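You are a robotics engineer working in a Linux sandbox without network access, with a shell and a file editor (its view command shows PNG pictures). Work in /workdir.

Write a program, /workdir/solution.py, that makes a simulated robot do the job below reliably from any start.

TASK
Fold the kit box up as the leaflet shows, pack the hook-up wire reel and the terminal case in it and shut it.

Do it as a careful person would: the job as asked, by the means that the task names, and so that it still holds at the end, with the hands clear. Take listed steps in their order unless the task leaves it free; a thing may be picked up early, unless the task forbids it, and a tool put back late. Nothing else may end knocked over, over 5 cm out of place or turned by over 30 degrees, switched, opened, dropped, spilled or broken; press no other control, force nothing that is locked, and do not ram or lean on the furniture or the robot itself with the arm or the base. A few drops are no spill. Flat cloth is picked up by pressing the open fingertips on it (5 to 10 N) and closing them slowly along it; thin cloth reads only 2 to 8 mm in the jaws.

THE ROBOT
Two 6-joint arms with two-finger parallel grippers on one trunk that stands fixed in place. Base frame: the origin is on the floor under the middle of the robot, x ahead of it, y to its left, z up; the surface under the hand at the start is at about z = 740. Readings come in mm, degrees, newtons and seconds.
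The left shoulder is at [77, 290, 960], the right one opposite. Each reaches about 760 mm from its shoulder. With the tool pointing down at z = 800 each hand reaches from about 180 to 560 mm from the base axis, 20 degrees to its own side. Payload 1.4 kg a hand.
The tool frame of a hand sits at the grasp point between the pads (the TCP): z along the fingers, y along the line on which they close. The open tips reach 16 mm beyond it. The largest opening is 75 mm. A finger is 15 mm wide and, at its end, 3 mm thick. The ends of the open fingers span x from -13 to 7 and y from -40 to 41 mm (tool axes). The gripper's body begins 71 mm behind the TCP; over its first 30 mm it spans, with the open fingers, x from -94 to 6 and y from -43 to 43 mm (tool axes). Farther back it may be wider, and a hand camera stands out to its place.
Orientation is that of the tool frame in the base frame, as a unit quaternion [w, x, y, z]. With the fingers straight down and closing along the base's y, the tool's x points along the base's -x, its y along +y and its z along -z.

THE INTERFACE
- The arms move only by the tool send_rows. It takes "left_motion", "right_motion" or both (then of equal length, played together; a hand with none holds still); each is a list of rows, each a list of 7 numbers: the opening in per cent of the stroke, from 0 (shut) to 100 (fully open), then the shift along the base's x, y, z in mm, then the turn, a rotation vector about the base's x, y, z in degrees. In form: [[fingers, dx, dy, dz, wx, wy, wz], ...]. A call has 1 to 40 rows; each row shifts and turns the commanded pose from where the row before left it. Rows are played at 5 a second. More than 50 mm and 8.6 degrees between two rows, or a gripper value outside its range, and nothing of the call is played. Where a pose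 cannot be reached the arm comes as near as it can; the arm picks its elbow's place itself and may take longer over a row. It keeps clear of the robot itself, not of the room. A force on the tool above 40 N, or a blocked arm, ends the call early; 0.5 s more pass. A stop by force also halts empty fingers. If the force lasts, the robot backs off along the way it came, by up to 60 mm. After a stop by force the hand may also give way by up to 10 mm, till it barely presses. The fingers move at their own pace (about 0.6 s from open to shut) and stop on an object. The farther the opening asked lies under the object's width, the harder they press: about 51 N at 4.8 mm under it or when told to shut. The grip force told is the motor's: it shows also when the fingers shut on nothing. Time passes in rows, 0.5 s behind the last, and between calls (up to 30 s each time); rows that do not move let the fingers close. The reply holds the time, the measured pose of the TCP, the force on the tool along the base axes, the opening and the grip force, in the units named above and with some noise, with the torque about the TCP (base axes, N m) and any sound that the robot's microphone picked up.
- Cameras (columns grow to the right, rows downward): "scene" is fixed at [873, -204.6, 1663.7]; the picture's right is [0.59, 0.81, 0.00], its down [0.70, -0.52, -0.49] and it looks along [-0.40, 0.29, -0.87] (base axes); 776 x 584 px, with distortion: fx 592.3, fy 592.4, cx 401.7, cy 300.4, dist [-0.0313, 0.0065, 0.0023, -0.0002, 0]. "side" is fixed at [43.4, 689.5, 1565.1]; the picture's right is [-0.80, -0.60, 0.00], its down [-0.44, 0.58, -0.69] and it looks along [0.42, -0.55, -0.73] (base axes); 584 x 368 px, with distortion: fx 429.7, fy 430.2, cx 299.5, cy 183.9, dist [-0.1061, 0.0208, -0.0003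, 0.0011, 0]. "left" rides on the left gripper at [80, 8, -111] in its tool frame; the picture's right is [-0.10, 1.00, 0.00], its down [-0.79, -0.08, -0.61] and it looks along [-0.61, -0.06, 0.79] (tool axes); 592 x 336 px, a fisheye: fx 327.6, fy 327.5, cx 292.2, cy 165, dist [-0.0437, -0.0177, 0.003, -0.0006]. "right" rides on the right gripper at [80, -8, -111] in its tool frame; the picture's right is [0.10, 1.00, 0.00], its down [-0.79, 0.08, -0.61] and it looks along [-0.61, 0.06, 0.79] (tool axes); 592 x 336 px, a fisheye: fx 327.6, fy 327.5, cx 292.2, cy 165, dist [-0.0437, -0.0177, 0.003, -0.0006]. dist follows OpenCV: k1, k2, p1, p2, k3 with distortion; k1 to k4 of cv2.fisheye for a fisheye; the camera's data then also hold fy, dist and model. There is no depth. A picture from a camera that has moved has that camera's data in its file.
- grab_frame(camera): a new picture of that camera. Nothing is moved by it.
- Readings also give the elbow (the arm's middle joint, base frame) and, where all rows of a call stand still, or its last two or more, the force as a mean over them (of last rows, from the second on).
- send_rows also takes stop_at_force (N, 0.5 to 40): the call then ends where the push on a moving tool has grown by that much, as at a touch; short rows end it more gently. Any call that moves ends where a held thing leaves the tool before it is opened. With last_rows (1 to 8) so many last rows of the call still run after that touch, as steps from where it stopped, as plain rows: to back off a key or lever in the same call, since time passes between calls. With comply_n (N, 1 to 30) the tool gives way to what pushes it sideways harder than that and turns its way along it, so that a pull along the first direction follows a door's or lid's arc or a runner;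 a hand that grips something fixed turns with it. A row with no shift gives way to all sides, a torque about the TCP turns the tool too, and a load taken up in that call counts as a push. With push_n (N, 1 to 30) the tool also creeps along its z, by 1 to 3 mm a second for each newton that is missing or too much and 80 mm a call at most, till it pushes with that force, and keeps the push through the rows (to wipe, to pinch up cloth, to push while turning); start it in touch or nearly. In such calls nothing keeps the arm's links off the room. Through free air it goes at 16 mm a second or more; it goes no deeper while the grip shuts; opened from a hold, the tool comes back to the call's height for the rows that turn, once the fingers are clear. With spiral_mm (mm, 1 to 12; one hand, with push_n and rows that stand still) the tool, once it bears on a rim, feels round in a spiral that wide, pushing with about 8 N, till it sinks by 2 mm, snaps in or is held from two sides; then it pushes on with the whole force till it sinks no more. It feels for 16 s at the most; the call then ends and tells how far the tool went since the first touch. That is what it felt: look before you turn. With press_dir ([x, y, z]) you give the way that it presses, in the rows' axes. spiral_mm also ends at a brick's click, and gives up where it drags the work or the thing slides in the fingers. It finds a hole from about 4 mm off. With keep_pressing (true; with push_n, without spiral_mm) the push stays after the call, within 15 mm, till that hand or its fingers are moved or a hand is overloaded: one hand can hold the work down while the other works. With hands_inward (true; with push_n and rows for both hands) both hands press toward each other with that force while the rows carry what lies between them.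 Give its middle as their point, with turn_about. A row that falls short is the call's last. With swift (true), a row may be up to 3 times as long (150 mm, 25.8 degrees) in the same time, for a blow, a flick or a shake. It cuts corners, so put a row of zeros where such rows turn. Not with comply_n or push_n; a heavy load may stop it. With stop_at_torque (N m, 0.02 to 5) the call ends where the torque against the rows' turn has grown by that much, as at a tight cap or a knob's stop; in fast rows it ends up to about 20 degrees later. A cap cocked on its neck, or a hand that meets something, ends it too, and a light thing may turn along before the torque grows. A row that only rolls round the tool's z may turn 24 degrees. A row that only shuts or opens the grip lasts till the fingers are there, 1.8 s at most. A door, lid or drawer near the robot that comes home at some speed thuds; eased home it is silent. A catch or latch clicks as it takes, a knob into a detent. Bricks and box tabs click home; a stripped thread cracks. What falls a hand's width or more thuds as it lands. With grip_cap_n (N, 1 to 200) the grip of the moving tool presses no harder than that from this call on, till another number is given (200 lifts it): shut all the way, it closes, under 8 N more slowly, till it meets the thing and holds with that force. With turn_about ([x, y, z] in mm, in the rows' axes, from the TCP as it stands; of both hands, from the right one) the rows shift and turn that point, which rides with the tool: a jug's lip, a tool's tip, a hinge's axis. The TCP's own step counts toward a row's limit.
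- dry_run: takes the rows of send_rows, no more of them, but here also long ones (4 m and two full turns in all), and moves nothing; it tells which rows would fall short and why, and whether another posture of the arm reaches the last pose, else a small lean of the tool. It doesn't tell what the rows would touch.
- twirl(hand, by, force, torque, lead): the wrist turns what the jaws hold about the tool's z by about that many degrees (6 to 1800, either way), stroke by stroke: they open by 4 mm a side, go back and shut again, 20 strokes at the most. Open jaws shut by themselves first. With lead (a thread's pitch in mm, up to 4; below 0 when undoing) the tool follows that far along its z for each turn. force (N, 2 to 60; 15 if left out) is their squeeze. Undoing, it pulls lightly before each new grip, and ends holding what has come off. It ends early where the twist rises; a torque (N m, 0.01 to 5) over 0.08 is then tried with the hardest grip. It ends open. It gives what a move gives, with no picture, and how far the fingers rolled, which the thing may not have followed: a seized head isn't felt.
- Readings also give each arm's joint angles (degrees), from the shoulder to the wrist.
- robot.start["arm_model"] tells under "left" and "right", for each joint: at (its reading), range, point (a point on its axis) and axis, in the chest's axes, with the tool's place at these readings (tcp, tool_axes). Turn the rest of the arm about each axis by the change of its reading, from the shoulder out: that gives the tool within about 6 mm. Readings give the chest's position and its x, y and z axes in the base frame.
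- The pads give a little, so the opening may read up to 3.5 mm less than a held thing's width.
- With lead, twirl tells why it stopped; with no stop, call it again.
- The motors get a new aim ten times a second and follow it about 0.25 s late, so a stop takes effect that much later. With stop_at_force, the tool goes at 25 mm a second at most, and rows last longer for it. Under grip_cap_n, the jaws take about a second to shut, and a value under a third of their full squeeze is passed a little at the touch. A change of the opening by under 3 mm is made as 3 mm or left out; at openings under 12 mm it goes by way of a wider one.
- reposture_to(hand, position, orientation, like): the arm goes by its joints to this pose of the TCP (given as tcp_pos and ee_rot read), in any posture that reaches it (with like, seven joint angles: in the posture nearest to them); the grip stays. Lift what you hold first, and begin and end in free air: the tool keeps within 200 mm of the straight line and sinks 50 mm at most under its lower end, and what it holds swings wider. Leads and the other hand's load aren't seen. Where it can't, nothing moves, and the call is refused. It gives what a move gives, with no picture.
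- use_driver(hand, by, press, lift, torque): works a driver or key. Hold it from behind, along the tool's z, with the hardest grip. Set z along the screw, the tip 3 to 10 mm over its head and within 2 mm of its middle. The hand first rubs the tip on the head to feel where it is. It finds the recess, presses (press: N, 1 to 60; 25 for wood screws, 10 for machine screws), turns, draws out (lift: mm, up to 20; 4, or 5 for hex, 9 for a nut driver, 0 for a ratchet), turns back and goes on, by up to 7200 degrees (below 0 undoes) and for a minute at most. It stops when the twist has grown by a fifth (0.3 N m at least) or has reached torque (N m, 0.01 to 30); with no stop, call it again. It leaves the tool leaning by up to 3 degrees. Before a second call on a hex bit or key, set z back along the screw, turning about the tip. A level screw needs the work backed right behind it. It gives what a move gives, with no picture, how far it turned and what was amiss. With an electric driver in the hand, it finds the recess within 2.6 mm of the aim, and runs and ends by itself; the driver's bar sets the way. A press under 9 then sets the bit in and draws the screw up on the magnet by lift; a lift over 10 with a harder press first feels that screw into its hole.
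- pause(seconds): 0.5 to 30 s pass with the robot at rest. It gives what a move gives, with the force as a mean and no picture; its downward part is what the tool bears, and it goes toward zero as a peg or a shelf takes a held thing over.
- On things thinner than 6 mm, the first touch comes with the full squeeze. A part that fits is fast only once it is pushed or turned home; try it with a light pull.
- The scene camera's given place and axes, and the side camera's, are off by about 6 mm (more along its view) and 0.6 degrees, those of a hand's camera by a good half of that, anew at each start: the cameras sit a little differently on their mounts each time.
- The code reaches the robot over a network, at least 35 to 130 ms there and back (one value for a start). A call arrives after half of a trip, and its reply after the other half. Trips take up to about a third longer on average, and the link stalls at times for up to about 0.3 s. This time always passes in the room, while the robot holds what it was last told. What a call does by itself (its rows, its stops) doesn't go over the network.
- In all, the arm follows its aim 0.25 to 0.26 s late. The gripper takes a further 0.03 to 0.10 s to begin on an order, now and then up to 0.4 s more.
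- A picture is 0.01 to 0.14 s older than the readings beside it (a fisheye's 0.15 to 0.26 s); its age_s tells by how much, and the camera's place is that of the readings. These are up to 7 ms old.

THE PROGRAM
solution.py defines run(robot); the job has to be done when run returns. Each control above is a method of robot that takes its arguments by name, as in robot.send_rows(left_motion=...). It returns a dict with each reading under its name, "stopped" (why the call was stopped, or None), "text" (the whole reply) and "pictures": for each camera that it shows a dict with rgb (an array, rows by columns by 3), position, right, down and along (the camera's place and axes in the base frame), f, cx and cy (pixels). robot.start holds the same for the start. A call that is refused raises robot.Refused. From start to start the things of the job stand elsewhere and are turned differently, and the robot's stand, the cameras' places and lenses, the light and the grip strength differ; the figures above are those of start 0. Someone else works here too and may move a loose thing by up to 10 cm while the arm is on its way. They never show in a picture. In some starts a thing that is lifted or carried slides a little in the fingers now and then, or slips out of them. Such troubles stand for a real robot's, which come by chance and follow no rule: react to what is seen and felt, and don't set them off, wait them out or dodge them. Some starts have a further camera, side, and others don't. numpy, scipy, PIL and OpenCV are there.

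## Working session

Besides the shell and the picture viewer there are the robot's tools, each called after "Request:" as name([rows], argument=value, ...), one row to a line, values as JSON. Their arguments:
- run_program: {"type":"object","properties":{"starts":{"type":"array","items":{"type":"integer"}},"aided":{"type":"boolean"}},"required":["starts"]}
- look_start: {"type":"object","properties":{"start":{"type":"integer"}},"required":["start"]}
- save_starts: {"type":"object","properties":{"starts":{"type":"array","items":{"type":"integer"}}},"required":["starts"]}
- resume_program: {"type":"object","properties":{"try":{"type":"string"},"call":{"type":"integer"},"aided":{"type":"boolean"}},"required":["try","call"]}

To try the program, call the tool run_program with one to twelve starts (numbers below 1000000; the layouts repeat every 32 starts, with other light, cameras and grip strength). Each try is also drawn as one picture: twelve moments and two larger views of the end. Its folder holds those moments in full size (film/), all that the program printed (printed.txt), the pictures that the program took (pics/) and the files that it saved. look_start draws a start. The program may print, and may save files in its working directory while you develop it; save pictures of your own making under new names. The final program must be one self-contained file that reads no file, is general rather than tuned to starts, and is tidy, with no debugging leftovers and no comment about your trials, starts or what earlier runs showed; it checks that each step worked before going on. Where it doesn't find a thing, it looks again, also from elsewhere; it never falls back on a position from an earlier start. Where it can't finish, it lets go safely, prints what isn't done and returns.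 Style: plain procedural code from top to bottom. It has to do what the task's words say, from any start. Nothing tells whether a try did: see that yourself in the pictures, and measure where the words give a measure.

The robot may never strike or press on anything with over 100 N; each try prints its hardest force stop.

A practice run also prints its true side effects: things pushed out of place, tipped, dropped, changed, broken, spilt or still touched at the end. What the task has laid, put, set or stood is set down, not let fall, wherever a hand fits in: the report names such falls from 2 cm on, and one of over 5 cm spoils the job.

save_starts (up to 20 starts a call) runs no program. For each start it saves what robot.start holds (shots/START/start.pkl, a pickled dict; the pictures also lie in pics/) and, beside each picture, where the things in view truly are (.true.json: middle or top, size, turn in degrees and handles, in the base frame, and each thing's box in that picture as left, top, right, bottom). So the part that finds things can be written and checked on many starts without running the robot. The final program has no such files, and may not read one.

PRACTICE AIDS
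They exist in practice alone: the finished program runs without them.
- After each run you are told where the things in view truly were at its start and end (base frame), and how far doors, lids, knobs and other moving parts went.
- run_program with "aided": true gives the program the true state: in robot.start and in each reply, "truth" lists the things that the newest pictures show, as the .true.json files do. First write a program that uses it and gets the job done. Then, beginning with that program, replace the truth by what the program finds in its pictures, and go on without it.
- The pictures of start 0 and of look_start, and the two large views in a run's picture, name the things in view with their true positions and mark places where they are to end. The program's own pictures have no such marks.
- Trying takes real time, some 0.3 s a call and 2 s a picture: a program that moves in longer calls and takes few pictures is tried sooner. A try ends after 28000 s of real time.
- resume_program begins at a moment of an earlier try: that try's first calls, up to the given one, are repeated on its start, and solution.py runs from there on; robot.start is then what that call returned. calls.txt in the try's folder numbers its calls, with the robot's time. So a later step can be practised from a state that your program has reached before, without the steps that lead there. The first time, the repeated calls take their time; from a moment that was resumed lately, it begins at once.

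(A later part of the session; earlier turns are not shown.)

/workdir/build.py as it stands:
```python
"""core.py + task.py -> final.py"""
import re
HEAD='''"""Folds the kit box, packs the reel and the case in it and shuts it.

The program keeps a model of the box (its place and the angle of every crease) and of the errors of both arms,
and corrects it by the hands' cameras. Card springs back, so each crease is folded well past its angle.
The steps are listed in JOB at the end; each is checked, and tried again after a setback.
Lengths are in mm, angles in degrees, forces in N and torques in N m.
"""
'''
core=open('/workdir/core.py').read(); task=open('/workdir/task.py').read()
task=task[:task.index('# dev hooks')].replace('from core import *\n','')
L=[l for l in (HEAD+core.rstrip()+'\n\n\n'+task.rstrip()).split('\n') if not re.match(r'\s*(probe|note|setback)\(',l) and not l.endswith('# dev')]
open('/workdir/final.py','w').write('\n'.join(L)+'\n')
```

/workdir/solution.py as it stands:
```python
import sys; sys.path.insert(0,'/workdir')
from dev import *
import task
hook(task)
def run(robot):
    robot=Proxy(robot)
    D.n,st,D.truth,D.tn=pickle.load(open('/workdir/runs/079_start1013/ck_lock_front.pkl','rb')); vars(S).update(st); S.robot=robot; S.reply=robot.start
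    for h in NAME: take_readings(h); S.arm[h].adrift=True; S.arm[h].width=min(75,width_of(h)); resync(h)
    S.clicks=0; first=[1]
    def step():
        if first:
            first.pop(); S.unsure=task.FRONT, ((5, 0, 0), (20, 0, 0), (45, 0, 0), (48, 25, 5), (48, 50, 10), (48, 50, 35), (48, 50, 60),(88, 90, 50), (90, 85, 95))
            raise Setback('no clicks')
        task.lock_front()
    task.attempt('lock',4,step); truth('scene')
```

```bash
cd /workdir && python3 build.py && cp final.py solution.py && cp final.py old/final_085.py && python3 -c "import solution; print('ok')" && wc -l solution.py && grep -n "def clinch_front" -A75 solution.py
```

```text
ok
1681 solution.py
1251:def clinch_front():
1252-    """Squeezes the inner wall against the front wall with the left hand, and pushes its tabs down into their slots.
1253-
1254-    The grip is eased for the push, so that the inner wall can slide."""
1255-    h = LEFT
1256-
1257-    def jaws(width, z=14, down=0):
1258-        return way(vec(-68.5 + max(width, 11) / 2, 22, z), lean(out=20, roll=90), width, (0, 0, -down), side=h)
1259-
1260-    move({h: [jaws(38, 24, 2), jaws(36, 14, 2)]}, speed=4, spin=4, rest=1)
1261-    move({h: [jaws(24, down=2)]}, speed=2)
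1262-    for _ in range(3):
1263-        move({h: [jaws(15, down=2)]}, speed=2, rest=1)
1264-        move({h: [jaws(0)]}, rest=5)
1265-        move({h: [jaws(0)]}, rest=4, grip_cap_n=18)
1266-        check(6 < width_of(h) < 14, "the inner wall hasn't come down inside")
1267-        for name, angle in (("front wall", 90), ("wall top", 80), ("inner wall", 100), ("left side", 89), ("right side", 89),
1268-                            ("left front ear", 90), ("right front ear", 90)):
1269-            expect(name, angle, 3)
1270-        for down in (17, 21, 25, 28):
1271-            if S.clicks < 2:
1272-                move({h: [jaws(0, down=down)]}, ramp=3, rest=2)
1273-        move({h: [jaws(0, 10)]}, rest=2, grip_cap_n=200)
1274-        move({h: [jaws(15, 10)]}, rest=2)
1275-        if S.clicks >= 2:
1276-            break
1277-    move({h: [jaws(30, 10)]}, rest=2)
1278-    move({h: [jaws(30, 110)]}, rest=1)
1279-    resync(h)
1280-
1281-
1282-def press_front(v):
1283-    """Presses on the wall top with the width of the fingertips across it; tells whether it bore them."""
1284-    h = RIGHT
1285-
1286-    def tip(z, down=0):
1287-        return way(vec(-62.5, v, z), lean(out=15, back=3), 0, (0, 0, -down), side=h)
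1288-
1289-    move({h: [tip(110)], -h: [park(-h)]}, spin=8, rest=1)
1290-    doubt_box(6, 3)
1291-    look(h, WIDE)
1292-    move({h: [tip(65)]})
1293-    move({h: [tip(53), tip(52, 23)]}, speed=4, rest=3)
1294-    borne = lag(h)[2] > -12
1295-    move({h: [tip(52), tip(110)]}, rest=1)
1296-    return borne
1297-
1298-
1299-def lock_front():
1300-    """Rolls the front wall and presses its top till both tabs of the inner wall have clicked into their slots."""
1301-    if sum(fold(name) for name in FRONT) < 225:
1302-        if fold("front wall") < 60:
1303-            tip_tray()
1304-            ready_front(448)
1305-        S.clicks = 0
1306-        S.unsure = FRONT, ((5, 0, 0), (20, 0, 0), (45, 0, 0), (48, 25, 5), (48, 50, 10), (48, 50, 35), (48, 50, 60),
1307-                           (88, 90, 50), (90, 85, 95))
1308-        roll_front()
1309-        clinch_front()
1310-    elif S.clicks < 2:
1311-        move({h: [park(h)] for h in NAME}, spin=8)
1312-        move({LEFT: [way(vec(-56, 22, z), lean(out=20, roll=90), 56) for z in (110, 40)]}, speed=15, spin=8)
1313-        clinch_front()
1314-    borne = 0
1315-    for v in (0, -40, 40):
1316-        if not borne or S.clicks < 2:
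1317-            borne += press_front(v)
1318-    check(borne and S.clicks >= 2, "the inner wall's tabs haven't gone home")
1319-    for name in FRONT:
1320-        expect(name, 90, 1)
1321-    for h in NAME:
1322-        expect(part(h, "back ear"), fold(part(h, "back ear")), 3)
1323-    view_box()
1324-
1325-
1326-# ---------------------------------------------------------------- the lid
```

Request:
run_program(starts=[1024,1025,1026,1027,1028,1029,1030,1031,1032,1033,1034,1035])

```text
start 1024: the program ran to its end; ended at 852 s after 413 calls; force stops 0; side effects: none; picture: runs/085_start1024/film.png
truly, at the start (base frame, mm): kit box middle [400.0, -46.0, 741.0], turned -103.0 degrees; hook-up wire reel middle [387.0, -248.0, 749.0], turned -128.0 degrees; kit box inside top [401.0, -46.0, 743.0], turned -103.0 degrees; terminal case middle [378.0, 189.0, 749.0], turned -97.0 degrees; kit box right side middle [377.0, -149.0, 741.0], turned to -0.0 degrees (shut 90.0, open 0.0); kit box right front ear middle [287.0, -129.0, 741.0], turned to -0.0 degrees (shut 90.0, open 0.0); yellow plug middle [427.0, 634.0, 746.0], turned -90.0 degrees; yellow patch lead middle [320.0, 658.0, 742.0]; kit box right back ear middle [465.0, -169.0, 741.0], turned to 0.0 degrees (shut 90.0, open 0.0); yellow plug middle [427.0, 682.0, 746.0], turned -90.0 degrees; kit box front wall middle [311.0, -26.0, 741.0], turned to -0.0 degrees (shut 90.0, open 0.0); kit box wall top middle [284.0, -20.0, 741.0], turned to -0.0 degrees (shut 90.0, open 0.0); kit box inner wall middle [258.0, -14.0, 741.0], turned to 0.0 degrees (shut 90.0, open 0.0); kit box back wall middle [488.0, -66.0, 741.0], turned to -0.0 degrees (shut 90.0, open 0.0); black plug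 middle [357.0, 746.0, 746.0], turned -90.0 degrees; kit box right lid wing middle [554.0, -178.0, 741.0], turned to 0.0 degrees (shut 90.0, open 0.0)
truly, at the end (base frame, mm): kit box middle [404.0, -14.0, 741.0], turned -99.0 degrees; hook-up wire reel middle [398.0, -49.0, 752.0], turned -111.0 degrees; kit box inside top [406.0, -14.0, 743.0], turned -99.0 degrees; terminal case middle [410.0, 22.0, 752.0], turned -100.0 degrees; kit box right side middle [391.0, -95.0, 766.0], turned to 89.7 degrees (shut 90.0, open 0.0); kit box right lid wing middle [397.0, -89.0, 769.0], turned to 95.8 degrees (shut 90.0, open 0.0); kit box right front ear middle [333.0, -56.0, 766.0], turned to 89.6 degrees (shut 90.0, open 0.0); kit box left front ear middle [350.0, 48.0, 766.0], turned to 89.6 degrees (shut 90.0, open 0.0); kit box left side middle [417.0, 66.0, 766.0], turned to 89.7 degrees (shut 90.0, open 0.0); kit box left lid wing middle [421.0, 59.0, 769.0], turned to 97.1 degrees (shut 90.0, open 0.0); kit box right back ear middle [458.0, -78.0, 766.0], turned to 89.4 degrees (shut 90.0, open 0.0); kit box wall top middle [341.0, -4.0, 790.0], turned to 89.1 degrees (shut 90.0, open 0.0); kit box front wall middle [338.0, -3.0, 766.0], turned to 89.4 degrees (shut 90.0, open 0.0); kit box inner wall middle [345.0, -5.0, 766.0], turned to 90.0 degrees (shut 90.0, open 0.0); kit box lid middle [411.0, -15.0, 787.0], turned to 94.8 degrees (shut 90.0, open 0.0); kit box lid flap middle [349.0, -5.0, 765.0], turned to 84.9 degrees (shut 90.0, open 0.0)
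truly, parts that move: kit box right side turns from 90 (shut) to 0 (open) degrees: -0 at the start, -0 to 143.7 on the way, 89.7 at the end; kit box right front ear turns from 90 (shut) to 0 (open) degrees: -0 at the start, -21 to 147.8 on the way, 89.6 at the end; kit box right back ear turns from 90 (shut) to 0 (open) degrees: 0 at the start, -21 to 148.6 on the way, 89.4 at the end; kit box front wall turns from 90 (shut) to 0 (open) degrees: -0 at the start, -0 to 91.1 on the way, 89.4 at the end; kit box wall top turns from 90 (shut) to 0 (open) degrees: -0 at the start, -0 to 97.8 on the way, 89.1 at the end; kit box inner wall turns from 90 (shut) to 0 (open) degrees: 0 at the start, 0 to 107 on the way, 90 at the end; kit box back wall turns from 90 (shut) to 0 (open) degrees: -0 at the start, -0.8 to 90.5 on the way, 87.5 at the end; kit box right lid wing turns from 90 (shut) to 0 (open) degrees: 0 at the start, -3.5 to 165.6 on the way, 95.8 at the end
Setback in trying to set the case aside: stopped in row 5 (left hand): the held thing left the tool; the commanded pose is now the measured one.
The box is folded, packed and shut.

start 1025: the program ran to its end; ended at 834 s after 403 calls; force stops 0; side effects: none; picture: runs/085_start1025/film.png
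truly, at the start (base frame, mm): kit box middle [411.0, -123.0, 741.0], turned -124.0 degrees; hook-up wire reel middle [291.0, -289.0, 749.0], turned -92.0 degrees; kit box inside top [413.0, -124.0, 743.0], turned -124.0 degrees; terminal case middle [315.0, 158.0, 749.0], turned -100.0 degrees; kit box inner wall middle [290.0, -43.0, 741.0], turned to 0.0 degrees (shut 90.0, open 0.0); kit box wall top middle [313.0, -57.0, 741.0], turned to -0.0 degrees (shut 90.0, open 0.0); kit box front wall middle [335.0, -73.0, 741.0], turned to -0.0 degrees (shut 90.0, open 0.0); kit box left front ear middle [392.0, 16.0, 741.0], turned to -0.0 degrees (shut 90.0, open 0.0); kit box right side middle [353.0, -211.0, 741.0], turned to -0.0 degrees (shut 90.0, open 0.0); kit box right front ear middle [276.0, -160.0, 741.0], turned to -0.0 degrees (shut 90.0, open 0.0); kit box right back ear middle [428.0, -260.0, 741.0], turned to 0.0 degrees (shut 90.0, open 0.0); kit box left side middle [469.0, -35.0, 741.0], turned to -0.0 degrees (shut 90.0, open 0.0); kit box back wall middle [487.0, -173.0, 741.0], turned to -0.0 degrees (shut 90.0, open 0.0); kit box right lid wing middle [508.0, -301.0, 741.0], turned to 0.0 degrees (shut 90.0, open 0.0); kit box lid middle [558.0, -220.0, 741.0], turned to -0.0 degrees (shut 90.0, open 0.0); kit box left back ear middle [545.0, -85.0, 741.0], turned to 0.0 degrees (shut 90.0, open 0.0)
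truly, at the end (base frame, mm): kit box middle [386.0, -8.0, 741.0], turned -94.0 degrees; hook-up wire reel middle [383.0, -42.0, 752.0], turned -61.0 degrees; kit box inside top [388.0, -8.0, 743.0], turned -94.0 degrees; kit box right side middle [381.0, -89.0, 766.0], turned to 89.7 degrees (shut 90.0, open 0.0); kit box right lid wing middle [386.0, -84.0, 770.0], turned to 93.6 degrees (shut 90.0, open 0.0); kit box left side middle [391.0, 74.0, 766.0], turned to 89.7 degrees (shut 90.0, open 0.0); kit box left front ear middle [326.0, 49.0, 766.0], turned to 89.6 degrees (shut 90.0, open 0.0); kit box left lid wing middle [395.0, 67.0, 770.0], turned to 96.0 degrees (shut 90.0, open 0.0); kit box leaflet middle [576.0, 331.0, 873.0], turned -72.0 degrees; kit box wall top middle [323.0, -4.0, 790.0], turned to 88.6 degrees (shut 90.0, open 0.0); kit box right back ear middle [446.0, -66.0, 766.0], turned to 89.4 degrees (shut 90.0, open 0.0); kit box front wall middle [319.0, -3.0, 766.0], turned to 89.4 degrees (shut 90.0, open 0.0); kit box lid flap middle [331.0, -4.0, 768.0], turned to 86.0 degrees (shut 90.0, open 0.0); kit box inner wall middle [326.0, -4.0, 766.0], turned to 90.5 degrees (shut 90.0, open 0.0); kit box lid middle [393.0, -8.0, 788.0], turned to 93.6 degrees (shut 90.0, open 0.0); kit box left back ear middle [453.0, 43.0, 766.0], turned to 89.4 degrees (shut 90.0, open 0.0)
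truly, parts that move: kit box inner wall turns from 90 (shut) to 0 (open) degrees: 0 at the start, 0 to 106.9 on the way, 90.5 at the end; kit box wall top turns from 90 (shut) to 0 (open) degrees: -0 at the start, -0 to 97.6 on the way, 88.6 at the end; kit box front wall turns from 90 (shut) to 0 (open) degrees: -0 at the start, -0 to 91 on the way, 89.4 at the end; kit box left front ear turns from 90 (shut) to 0 (open) degrees: -0 at the start, -18.9 to 148 on the way, 89.6 at the end; kit box right side turns from 90 (shut) to 0 (open) degrees: -0 at the start, -0 to 143.3 on the way, 89.7 at the end; kit box right front ear turns from 90 (shut) to 0 (open) degrees: -0 at the start, -19.8 to 151.4 on the way, 89.6 at the end; kit box right back ear turns from 90 (shut) to 0 (open) degrees: 0 at the start, -19.8 to 148.8 on the way, 89.4 at the end; kit box left side turns from 90 (shut) to 0 (open) degrees: -0 at the start, -0 to 143 on the way, 89.7 at the end
The box is folded, packed and shut.

start 1026: the program ran to its end; ended at 859 s after 451 calls; force stops 0; side effects: none; picture: runs/085_start1026/film.png
truly, at the start (base frame, mm): kit box middle [427.0, -41.0, 741.0], turned -64.0 degrees; hook-up wire reel middle [312.0, -229.0, 749.0], turned -89.0 degrees; kit box inside top [428.0, -41.0, 743.0], turned -64.0 degrees; terminal case middle [331.0, 216.0, 749.0], turned -89.0 degrees; kit box right front ear middle [389.0, -176.0, 741.0], turned to -0.0 degrees (shut 90.0, open 0.0); kit box wall top middle [320.0, -92.0, 741.0], turned to -0.0 degrees (shut 90.0, open 0.0); kit box inner wall middle [296.0, -104.0, 741.0], turned to 0.0 degrees (shut 90.0, open 0.0); kit box front wall middle [345.0, -81.0, 741.0],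 turned to -0.0 degrees (shut 90.0, open 0.0); kit box right side middle [472.0, -137.0, 741.0], turned to -0.0 degrees (shut 90.0, open 0.0); kit box left front ear middle [298.0, 14.0, 741.0], turned to -0.0 degrees (shut 90.0, open 0.0); kit box left side middle [381.0, 54.0, 741.0], turned to -0.0 degrees (shut 90.0, open 0.0); kit box right back ear middle [554.0, -98.0, 741.0], turned to 0.0 degrees (shut 90.0, open 0.0); kit box back wall middle [509.0, -2.0, 741.0], turned to -0.0 degrees (shut 90.0, open 0.0); kit box left back ear middle [463.0, 93.0, 741.0], turned to 0.0 degrees (shut 90.0, open 0.0); kit box right lid wing middle [629.0, -50.0, 741.0], turned to 0.0 degrees (shut 90.0, open 0.0); kit box lid middle [586.0, 35.0, 741.0], turned to -0.0 degrees (shut 90.0, open 0.0)
truly, at the end (base frame, mm): kit box middle [398.0, -10.0, 741.0], turned -90.0 degrees; hook-up wire reel middle [219.0, -325.0, 749.0], turned -100.0 degrees; kit box inside top [400.0, -10.0, 743.0], turned -90.0 degrees; terminal case middle [331.0, 216.0, 749.0], turned -89.0 degrees; kit box right side middle [399.0, -91.0, 766.0], turned to 89.1 degrees (shut 90.0, open 0.0); kit box right front ear middle [335.0, -63.0, 766.0], turned to 89.6 degrees (shut 90.0, open 0.0); kit box right lid wing middle [479.0, -84.0, 840.0], turned to 97.2 degrees (shut 90.0, open 0.0); kit box left side middle [397.0, 72.0, 766.0], turned to 89.1 degrees (shut 90.0, open 0.0); kit box left front ear middle [334.0, 43.0, 766.0], turned to 89.6 degrees (shut 90.0, open 0.0); kit box wall top middle [334.0, -10.0, 790.0], turned to 89.1 degrees (shut 90.0, open 0.0); kit box left lid wing middle [478.0, 66.0, 840.0], turned to 96.9 degrees (shut 90.0, open 0.0); kit box front wall middle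 [331.0, -10.0, 766.0], turned to 89.4 degrees (shut 90.0, open 0.0); kit box inner wall middle [338.0, -10.0, 766.0], turned to 90.0 degrees (shut 90.0, open 0.0); kit box leaflet middle [589.0, 378.0, 873.0], turned -93.0 degrees; kit box right back ear middle [463.0, -64.0, 766.0], turned to 86.6 degrees (shut 90.0, open 0.0); kit box lid flap middle [476.0, -9.0, 907.0], turned to 63.2 degrees (shut 90.0, open 0.0)
truly, parts that move: kit box right front ear turns from 90 (shut) to 0 (open) degrees: -0 at the start, -19.5 to 150 on the way, 89.6 at the end; kit box wall top turns from 90 (shut) to 0 (open) degrees: -0 at the start, -0 to 98.3 on the way, 89.1 at the end; kit box inner wall turns from 90 (shut) to 0 (open) degrees: 0 at the start, 0 to 101.4 on the way, 90 at the end; kit box front wall turns from 90 (shut) to 0 (open) degrees: -0 at the start, -0 to 91.1 on the way, 89.4 at the end; kit box right side turns from 90 (shut) to 0 (open) degrees: -0 at the start, -0 to 143.2 on the way, 89.1 at the end; kit box left front ear turns from 90 (shut) to 0 (open) degrees: -0 at the start, -20 to 151.5 on the way, 89.6 at the end; kit box left side turns from 90 (shut) to 0 (open) degrees: -0 at the start, -0 to 143.3 on the way, 89.1 at the end; kit box right back ear turns from 90 (shut) to 0 (open) degrees: 0 at the start, -19.4 to 148.8 on the way, 86.6 at the end
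Setback in trying to pack the reel: a pose is out of reach.
Setback in trying to pack the reel: a pose is out of reach.
Setback in trying to pack the reel: a pose is out of reach.
Setback in trying to pack the reel: a pose is out of reach.
Stopped: a step went wrong too often. Not done: pack the reel; pack the case; shut the lid; take the hands clear.

start 1027: the program ran to its end; ended at 855 s after 402 calls; force stops 0; side effects: none; picture: runs/085_start1027/film.png
truly, at the start (base frame, mm): kit box middle [396.0, 21.0, 741.0], turned -74.0 degrees; hook-up wire reel middle [307.0, -210.0, 749.0], turned -103.0 degrees; kit box inside top [397.0, 21.0, 743.0], turned -74.0 degrees; terminal case middle [303.0, 244.0, 749.0], turned -55.0 degrees; kit box left side middle [367.0, 123.0, 741.0], turned to -0.0 degrees (shut 90.0, open 0.0); kit box left back ear middle [454.0, 147.0, 741.0], turned to 0.0 degrees (shut 90.0, open 0.0); kit box left front ear middle [278.0, 98.0, 741.0], turned to -0.0 degrees (shut 90.0, open 0.0); kit box back wall middle [483.0, 45.0, 741.0], turned to -0.0 degrees (shut 90.0, open 0.0); kit box front wall middle [308.0, -3.0, 741.0], turned to -0.0 degrees (shut 90.0, open 0.0); kit box right front ear middle [335.0, -105.0, 741.0], turned to -0.0 degrees (shut 90.0, open 0.0); kit box inner wall middle [256.0, -18.0, 741.0], turned to 0.0 degrees (shut 90.0, open 0.0); kit box left lid wing middle [543.0, 160.0, 741.0], turned to 0.0 degrees (shut 90.0, open 0.0); kit box wall top middle [282.0, -11.0, 741.0], turned to -0.0 degrees (shut 90.0, open 0.0); kit box lid middle [566.0, 68.0, 741.0], turned to -0.0 degrees (shut 90.0, open 0.0); kit box right side middle [424.0, -81.0, 741.0], turned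 to -0.0 degrees (shut 90.0, open 0.0); kit box right back ear middle [511.0, -56.0, 741.0], turned to 0.0 degrees (shut 90.0, open 0.0)
truly, at the end (base frame, mm): kit box middle [398.0, -16.0, 741.0], turned -93.0 degrees; hook-up wire reel middle [397.0, -48.0, 752.0], turned -90.0 degrees; kit box inside top [399.0, -16.0, 743.0], turned -93.0 degrees; terminal case middle [402.0, 19.0, 752.0], turned -93.0 degrees; kit box right side middle [393.0, -98.0, 766.0], turned to 89.7 degrees (shut 90.0, open 0.0); kit box right lid wing middle [398.0, -92.0, 769.0], turned to 96.2 degrees (shut 90.0, open 0.0); kit box right front ear middle [331.0, -65.0, 766.0], turned to 89.6 degrees (shut 90.0, open 0.0); kit box left side middle [402.0, 65.0, 766.0], turned to 89.6 degrees (shut 90.0, open 0.0); kit box left front ear middle [337.0, 39.0, 766.0], turned to 89.6 degrees (shut 90.0, open 0.0); kit box left lid wing middle [407.0, 59.0, 769.0], turned to 93.2 degrees (shut 90.0, open 0.0); kit box wall top middle [334.0, -13.0, 790.0], turned to 88.3 degrees (shut 90.0, open 0.0); kit box right back ear middle [458.0, -74.0, 766.0], turned to 89.4 degrees (shut 90.0, open 0.0); kit box front wall middle [331.0, -13.0, 766.0], turned to 89.4 degrees (shut 90.0, open 0.0); kit box inner wall middle [338.0, -13.0, 766.0], turned to 90.8 degrees (shut 90.0, open 0.0); kit box lid flap middle [343.0, -13.0, 766.0], turned to 85.2 degrees (shut 90.0, open 0.0); kit box lid middle [405.0, -17.0, 787.0], turned to 94.4 degrees (shut 90.0, open 0.0)
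truly, parts that move: kit box left side turns from 90 (shut) to 0 (open) degrees: -0 at the start, -0 to 142.6 on the way, 89.6 at the end; kit box left back ear turns from 90 (shut) to 0 (open) degrees: 0 at the start, -18 to 149.1 on the way, 89.4 at the end; kit box left front ear turns from 90 (shut) to 0 (open) degrees: -0 at the start, -18 to 150.4 on the way, 89.6 at the end; kit box back wall turns from 90 (shut) to 0 (open) degrees: -0 at the start, -1 to 90.5 on the way, 87.5 at the end; kit box front wall turns from 90 (shut) to 0 (open) degrees: -0 at the start, -0 to 91.5 on the way, 89.4 at the end; kit box right front ear turns from 90 (shut) to 0 (open) degrees: -0 at the start, -15.4 to 150 on the way, 89.6 at the end; kit box inner wall turns from 90 (shut) to 0 (open) degrees: 0 at the start, 0 to 107.7 on the way, 90.8 at the end; kit box left lid wing turns from 90 (shut) to 0 (open) degrees: 0 at the start, -0.1 to 159.4 on the way, 93.2 at the end
Setback in trying to start the front wall's fold: the tray has slipped in the fingers.
The box is folded, packed and shut.

start 1028: the program ran to its end; ended at 823 s after 399 calls; force stops 0; side effects: none; picture: runs/085_start1028/film.png
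truly, at the start (base frame, mm): kit box middle [457.0, -38.0, 741.0], turned -107.0 degrees; hook-up wire reel middle [452.0, -239.0, 749.0], turned -101.0 degrees; kit box inside top [458.0, -38.0, 743.0], turned -107.0 degrees; terminal case middle [416.0, 273.0, 749.0], turned -70.0 degrees; kit box inner wall middle [318.0, 5.0, 741.0], turned to 0.0 degrees (shut 90.0, open 0.0); kit box wall top middle [344.0, -3.0, 741.0], turned to -0.0 degrees (shut 90.0, open 0.0); kit box left front ear middle [399.0, 90.0, 741.0], turned to -0.0 degrees (shut 90.0, open 0.0); kit box front wall middle [370.0, -11.0, 741.0], turned to -0.0 degrees (shut 90.0, open 0.0); kit box right front ear middle [338.0, -112.0, 741.0], turned to -0.0 degrees (shut 90.0, open 0.0); kit box left side middle [488.0, 63.0, 741.0], turned to -0.0 degrees (shut 90.0, open 0.0); kit box right side middle [426.0, -139.0, 741.0], turned to -0.0 degrees (shut 90.0, open 0.0); kit box left back ear middle [574.0, 37.0, 741.0], turned to 0.0 degrees (shut 90.0, open 0.0); kit box back wall middle [544.0, -64.0, 741.0], turned to -0.0 degrees (shut 90.0, open 0.0)
truly, at the end (base frame, mm): kit box middle [393.0, -11.0, 741.0], turned -95.0 degrees; hook-up wire reel middle [390.0, -45.0, 752.0], turned -81.0 degrees; kit box inside top [394.0, -11.0, 743.0], turned -95.0 degrees; terminal case middle [398.0, 23.0, 752.0], turned -96.0 degrees; kit box right side middle [385.0, -92.0, 766.0], turned to 89.6 degrees (shut 90.0, open 0.0); kit box right lid wing middle [390.0, -86.0, 770.0], turned to 96.0 degrees (shut 90.0, open 0.0); kit box right front ear middle [325.0, -57.0, 766.0], turned to 89.6 degrees (shut 90.0, open 0.0); kit box left front ear middle [334.0, 47.0, 766.0], turned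 to 89.6 degrees (shut 90.0, open 0.0); kit box left side middle [400.0, 70.0, 766.0], turned to 89.7 degrees (shut 90.0, open 0.0); kit box left lid wing middle [404.0, 64.0, 770.0], turned to 94.5 degrees (shut 90.0, open 0.0); kit box wall top middle [329.0, -5.0, 790.0], turned to 88.9 degrees (shut 90.0, open 0.0); kit box right back ear middle [451.0, -71.0, 766.0], turned to 89.4 degrees (shut 90.0, open 0.0); kit box front wall middle [326.0, -5.0, 766.0], turned to 89.4 degrees (shut 90.0, open 0.0); kit box inner wall middle [333.0, -6.0, 766.0], turned to 90.2 degrees (shut 90.0, open 0.0); kit box lid flap middle [338.0, -6.0, 767.0], turned to 85.7 degrees (shut 90.0, open 0.0); kit box lid middle [400.0, -12.0, 788.0], turned to 94.0 degrees (shut 90.0, open 0.0)
truly, parts that move: kit box inner wall turns from 90 (shut) to 0 (open) degrees: 0 at the start, 0 to 107.1 on the way, 90.2 at the end; kit box wall top turns from 90 (shut) to 0 (open) degrees: -0 at the start, -0 to 97.6 on the way, 88.9 at the end; kit box left front ear turns from 90 (shut) to 0 (open) degrees: -0 at the start, -21.9 to 150.7 on the way, 89.6 at the end; kit box front wall turns from 90 (shut) to 0 (open) degrees: -0 at the start, -0 to 90.9 on the way, 89.4 at the end; kit box right front ear turns from 90 (shut) to 0 (open) degrees: -0 at the start, -20 to 148.4 on the way, 89.6 at the end; kit box left side turns from 90 (shut) to 0 (open) degrees: -0 at the start, -0 to 144 on the way, 89.7 at the end; kit box right side turns from 90 (shut) to 0 (open) degrees: -0 at the start, -0 to 143.3 on the way, 89.6 at the end; kit box left back ear turns from 90 (shut) to 0 (open) degrees: 0 at the start, -21.9 to 148.4 on the way, 89.4 at the end
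The box is folded, packed and shut.

start 1029: the program ran to its end; ended at 822 s after 386 calls; force stops 0; side effects: none; picture: runs/085_start1029/film.png
truly, at the start (base frame, mm): kit box middle [433.0, 45.0, 741.0], turned -103.0 degrees; hook-up wire reel middle [353.0, -129.0, 749.0], turned -95.0 degrees; kit box inside top [434.0, 45.0, 743.0], turned -103.0 degrees; terminal case middle [318.0, 270.0, 749.0], turned -81.0 degrees; orange workshop t-shirt middle [559.0, -439.0, 776.0], its own corners (two of the hem, then the upper outer ends) [[563.0, -358.0, 742.0], [582.0, -434.0, 741.0], [461.0, -455.0, 741.0], [632.0, -378.0, 743.0]], the middle of its top edge [507.0, -529.0, 742.0], 17% lying open; kit box left front ear middle [366.0, 169.0, 741.0], turned to -0.0 degrees (shut 90.0, open 0.0); kit box inner wall middle [291.0, 78.0, 741.0], turned to 0.0 degrees (shut 90.0, open 0.0); kit box wall top middle [317.0, 71.0, 741.0], turned to -0.0 degrees (shut 90.0, open 0.0); kit box front wall middle [344.0, 65.0, 741.0], turned to -0.0 degrees (shut 90.0, open 0.0); kit box left side middle [456.0, 148.0, 741.0], turned to -0.0 degrees (shut 90.0, open 0.0); kit box right front ear middle [319.0, -37.0, 741.0], turned to -0.0 degrees (shut 90.0, open 0.0); kit box right side middle [409.0, -58.0, 741.0], turned to -0.0 degrees (shut 90.0, open 0.0); kit box left back ear middle [544.0, 128.0, 741.0], turned to 0.0 degrees (shut 90.0, open 0.0); kit box back wall middle [521.0, 25.0, 741.0], turned to -0.0 degrees (shut 90.0, open 0.0); kit box right back ear middle [497.0, -78.0, 741.0], turned to 0.0 degrees (shut 90.0, open 0.0); kit box left lid wing middle [628.0, 97.0, 741.0], turned to 0.0 degrees (shut 90.0, open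 0.0)
truly, at the end (base frame, mm): kit box middle [397.0, -19.0, 741.0], turned -95.0 degrees; kit box inside top [399.0, -19.0, 743.0], turned -95.0 degrees; terminal case middle [401.0, 17.0, 752.0], turned -95.0 degrees; kit box right side middle [391.0, -100.0, 766.0], turned to 89.7 degrees (shut 90.0, open 0.0); kit box right lid wing middle [396.0, -94.0, 769.0], turned to 95.6 degrees (shut 90.0, open 0.0); kit box left front ear middle [338.0, 38.0, 766.0], turned to 89.6 degrees (shut 90.0, open 0.0); kit box left side middle [404.0, 62.0, 766.0], turned to 89.7 degrees (shut 90.0, open 0.0); kit box left lid wing middle [408.0, 56.0, 769.0], turned to 96.1 degrees (shut 90.0, open 0.0); kit box wall top middle [334.0, -14.0, 790.0], turned to 88.5 degrees (shut 90.0, open 0.0); kit box right back ear middle [456.0, -78.0, 766.0], turned to 89.4 degrees (shut 90.0, open 0.0); kit box front wall middle [331.0, -13.0, 766.0], turned to 89.4 degrees (shut 90.0, open 0.0); kit box inner wall middle [338.0, -14.0, 766.0], turned to 90.7 degrees (shut 90.0, open 0.0); kit box lid flap middle [342.0, -14.0, 765.0], turned to 84.8 degrees (shut 90.0, open 0.0); kit box lid middle [404.0, -19.0, 787.0], turned to 94.9 degrees (shut 90.0, open 0.0); orange workshop t-shirt middle [559.0, -439.0, 776.0], its own corners (two of the hem, then the upper outer ends) [[563.0, -358.0, 742.0], [582.0, -434.0, 741.0], [461.0, -455.0, 741.0], [632.0, -378.0, 743.0]], the middle of its top edge [507.0, -529.0, 742.0], 17% lying open; kit box left back ear middle [465.0, 30.0, 766.0], turned to 89.4 degrees (shut 90.0, open 0.0)
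truly, parts that move: kit box left front ear turns from 90 (shut) to 0 (open) degrees: -0 at the start, -18.1 to 149.3 on the way, 89.6 at the end; kit box inner wall turns from 90 (shut) to 0 (open) degrees: 0 at the start, 0 to 107.8 on the way, 90.7 at the end; kit box wall top turns from 90 (shut) to 0 (open) degrees: -0 at the start, -0 to 97.6 on the way, 88.5 at the end; kit box front wall turns from 90 (shut) to 0 (open) degrees: -0 at the start, -0 to 91.2 on the way, 89.4 at the end; kit box left side turns from 90 (shut) to 0 (open) degrees: -0 at the start, -0 to 142.7 on the way, 89.7 at the end; kit box right front ear turns from 90 (shut) to 0 (open) degrees: -0 at the start, -17.6 to 150.6 on the way, 89.6 at the end; kit box right side turns from 90 (shut) to 0 (open) degrees: -0 at the start, -0 to 142.4 on the way, 89.7 at the end; kit box left back ear turns from 90 (shut) to 0 (open) degrees: 0 at the start, -18.1 to 151.5 on the way, 89.4 at the end
The box is folded, packed and shut.

start 1030: the program ran to its end; ended at 848 s after 409 calls; force stops 0; side effects: none; picture: runs/085_start1030/film.png
truly, at the start (base frame, mm): kit box middle [322.0, -133.0, 741.0], turned -95.0 degrees; hook-up wire reel middle [344.0, -319.0, 749.0], turned -84.0 degrees; kit box inside top [324.0, -133.0, 743.0], turned -95.0 degrees; terminal case middle [335.0, 183.0, 749.0], turned -63.0 degrees; kit box left front ear middle [240.0, -19.0, 741.0], turned to -0.0 degrees (shut 90.0, open 0.0); kit box left side middle [332.0, -27.0, 741.0], turned to -0.0 degrees (shut 90.0, open 0.0); kit box right side middle [313.0, -238.0, 741.0], turned to -0.0 degrees (shut 90.0, open 0.0); kit box right back ear middle [403.0, -246.0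, 741.0], turned to 0.0 degrees (shut 90.0, open 0.0); kit box front wall middle [232.0, -125.0, 741.0], turned to -0.0 degrees (shut 90.0, open 0.0); kit box left back ear middle [421.0, -36.0, 741.0], turned to 0.0 degrees (shut 90.0, open 0.0); kit box wall top middle [205.0, -122.0, 741.0], turned to -0.0 degrees (shut 90.0, open 0.0); kit box inner wall middle [178.0, -120.0, 741.0], turned to 0.0 degrees (shut 90.0, open 0.0); kit box right front ear middle [221.0, -230.0, 741.0], turned to -0.0 degrees (shut 90.0, open 0.0); kit box right lid wing middle [492.0, -243.0, 741.0], turned to 0.0 degrees (shut 90.0, open 0.0); kit box back wall middle [413.0, -141.0, 741.0], turned to -0.0 degrees (shut 90.0, open 0.0); kit box left lid wing middle [509.0, -54.0, 741.0], turned to 0.0 degrees (shut 90.0, open 0.0)
truly, at the end (base frame, mm): kit box middle [408.0, -19.0, 741.0], turned -94.0 degrees; hook-up wire reel middle [408.0, -54.0, 752.0], turned -45.0 degrees; kit box inside top [409.0, -19.0, 743.0], turned -94.0 degrees; terminal case middle [410.0, 14.0, 752.0], turned -93.0 degrees; kit box right side middle [402.0, -101.0, 766.0], turned to 89.7 degrees (shut 90.0, open 0.0); kit box right lid wing middle [407.0, -95.0, 768.0], turned to 94.7 degrees (shut 90.0, open 0.0); kit box right front ear middle [341.0, -67.0, 766.0], turned to 89.6 degrees (shut 90.0, open 0.0); kit box wall top middle [344.0, -15.0, 790.0], turned to 88.6 degrees (shut 90.0, open 0.0); kit box left front ear middle [348.0, 37.0, 766.0], turned to 89.6 degrees (shut 90.0, open 0.0); kit box left side middle [413.0, 62.0, 766.0], turned to 90.0 degrees (shut 90.0, open 0.0); kit box left lid wing middle [417.0, 56.0, 768.0], turned to 95.2 degrees (shut 90.0, open 0.0); kit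 box right back ear middle [467.0, -78.0, 766.0], turned to 89.5 degrees (shut 90.0, open 0.0); kit box front wall middle [341.0, -15.0, 766.0], turned to 89.4 degrees (shut 90.0, open 0.0); kit box inner wall middle [348.0, -15.0, 766.0], turned to 90.6 degrees (shut 90.0, open 0.0); kit box lid flap middle [352.0, -15.0, 763.0], turned to 84.9 degrees (shut 90.0, open 0.0); kit box lid middle [414.0, -20.0, 786.0], turned to 94.9 degrees (shut 90.0, open 0.0)
truly, parts that move: kit box left front ear turns from 90 (shut) to 0 (open) degrees: -0 at the start, -14 to 150.9 on the way, 89.6 at the end; kit box left side turns from 90 (shut) to 0 (open) degrees: -0 at the start, -0 to 141.2 on the way, 90 at the end; kit box right side turns from 90 (shut) to 0 (open) degrees: -0 at the start, -0 to 142.2 on the way, 89.7 at the end; kit box right back ear turns from 90 (shut) to 0 (open) degrees: 0 at the start, -16.7 to 150.5 on the way, 89.5 at the end; kit box front wall turns from 90 (shut) to 0 (open) degrees: -0 at the start, -0 to 91.7 on the way, 89.4 at the end; kit box left back ear turns from 90 (shut) to 0 (open) degrees: 0 at the start, -13.9 to 149.4 on the way, 89.5 at the end; kit box wall top turns from 90 (shut) to 0 (open) degrees: -0 at the start, -0 to 97.3 on the way, 88.6 at the end; kit box inner wall turns from 90 (shut) to 0 (open) degrees: 0 at the start, 0 to 107.1 on the way, 90.6 at the end
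The box is folded, packed and shut.

start 1031: the program ran to its end; ended at 850 s after 409 calls; force stops 0; side effects: none; picture: runs/085_start1031/film.png
truly, at the start (base frame, mm): kit box middle [488.0, -53.0, 741.0], turned -115.0 degrees; hook-up wire reel middle [367.0, -246.0, 749.0], turned -107.0 degrees; kit box inside top [490.0, -54.0, 743.0], turned -115.0 degrees; terminal case middle [396.0, 218.0, 749.0], turned -96.0 degrees; kit box right front ear middle [360.0, -110.0, 741.0], turned to -0.0 degrees (shut 90.0, open 0.0); kit box right side middle [444.0, -149.0, 741.0], turned to -0.0 degrees (shut 90.0, open 0.0); kit box right back ear middle [526.0, -187.0, 741.0], turned to 0.0 degrees (shut 90.0, open 0.0); kit box front wall middle [406.0, -15.0, 741.0], turned to -0.0 degrees (shut 90.0, open 0.0); kit box wall top middle [381.0, -4.0, 741.0], turned to -0.0 degrees (shut 90.0, open 0.0); kit box inner wall middle [356.0, 8.0, 741.0], turned to 0.0 degrees (shut 90.0, open 0.0); kit box back wall middle [571.0, -91.0, 741.0], turned to -0.0 degrees (shut 90.0, open 0.0); yellow patch lead middle [320.0, 658.0, 742.0]; kit box right lid wing middle [611.0, -214.0, 741.0], turned to 0.0 degrees (shut 90.0, open 0.0); yellow plug middle [427.0, 634.0, 746.0], turned -90.0 degrees; kit box left front ear middle [448.0, 81.0, 741.0], turned to -0.0 degrees (shut 90.0, open 0.0); kit box left side middle [532.0, 43.0, 741.0], turned to -0.0 degrees (shut 90.0, open 0.0)
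truly, at the end (base frame, mm): kit box middle [401.0, -15.0, 741.0], turned -92.0 degrees; hook-up wire reel middle [402.0, -52.0, 752.0], turned -83.0 degrees; kit box inside top [403.0, -15.0, 743.0], turned -92.0 degrees; terminal case middle [409.0, 15.0, 752.0], turned -94.0 degrees; kit box right side middle [398.0, -97.0, 766.0], turned to 89.7 degrees (shut 90.0, open 0.0); kit box right lid wing middle [403.0, -91.0, 769.0], turned to 95.7 degrees (shut 90.0, open 0.0); kit box right front ear middle [336.0, -65.0, 766.0], turned to 89.6 degrees (shut 90.0, open 0.0); kit box left side middle [405.0, 66.0, 766.0], turned to 89.9 degrees (shut 90.0, open 0.0); kit box left front ear middle [340.0, 40.0, 766.0], turned to 89.6 degrees (shut 90.0, open 0.0); kit box left lid wing middle [409.0, 60.0, 769.0], turned to 94.5 degrees (shut 90.0, open 0.0); kit box wall top middle [338.0, -13.0, 790.0], turned to 88.9 degrees (shut 90.0, open 0.0); kit box right back ear middle [462.0, -72.0, 766.0], turned to 89.4 degrees (shut 90.0, open 0.0); kit box front wall middle [334.0, -13.0, 766.0], turned to 89.4 degrees (shut 90.0, open 0.0); kit box inner wall middle [342.0, -13.0, 766.0], turned to 90.2 degrees (shut 90.0, open 0.0); kit box lid flap middle [346.0, -13.0, 765.0], turned to 84.8 degrees (shut 90.0, open 0.0); kit box lid middle [408.0, -16.0, 787.0], turned to 94.9 degrees (shut 90.0, open 0.0)
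truly, parts that move: kit box right front ear turns from 90 (shut) to 0 (open) degrees: -0 at the start, -18 to 150.8 on the way, 89.6 at the end; kit box right side turns from 90 (shut) to 0 (open) degrees: -0 at the start, -0 to 142.6 on the way, 89.7 at the end; kit box right back ear turns from 90 (shut) to 0 (open) degrees: 0 at the start, -18 to 149.7 on the way, 89.4 at the end; kit box front wall turns from 90 (shut) to 0 (open) degrees: -0 at the start, -0 to 91.6 on the way, 89.4 at the end; kit box wall top turns from 90 (shut) to 0 (open) degrees: -0 at the start, -0 to 98.1 on the way, 88.9 at the end; kit box inner wall turns from 90 (shut) to 0 (open) degrees: 0 at the start, 0 to 101.3 on the way, 90.2 at the end; kit box back wall turns from 90 (shut) to 0 (open) degrees: -0 at the start, -0.8 to 90.5 on the way, 87.6 at the end; kit box right lid wing turns from 90 (shut) to 0 (open) degrees: 0 at the start, -3.5 to 161.6 on the way, 95.7 at the end
The box is folded, packed and shut.

start 1032: the program ran to its end; ended at 825 s after 395 calls; force stops 0; side effects: none; picture: runs/085_start1032/film.png
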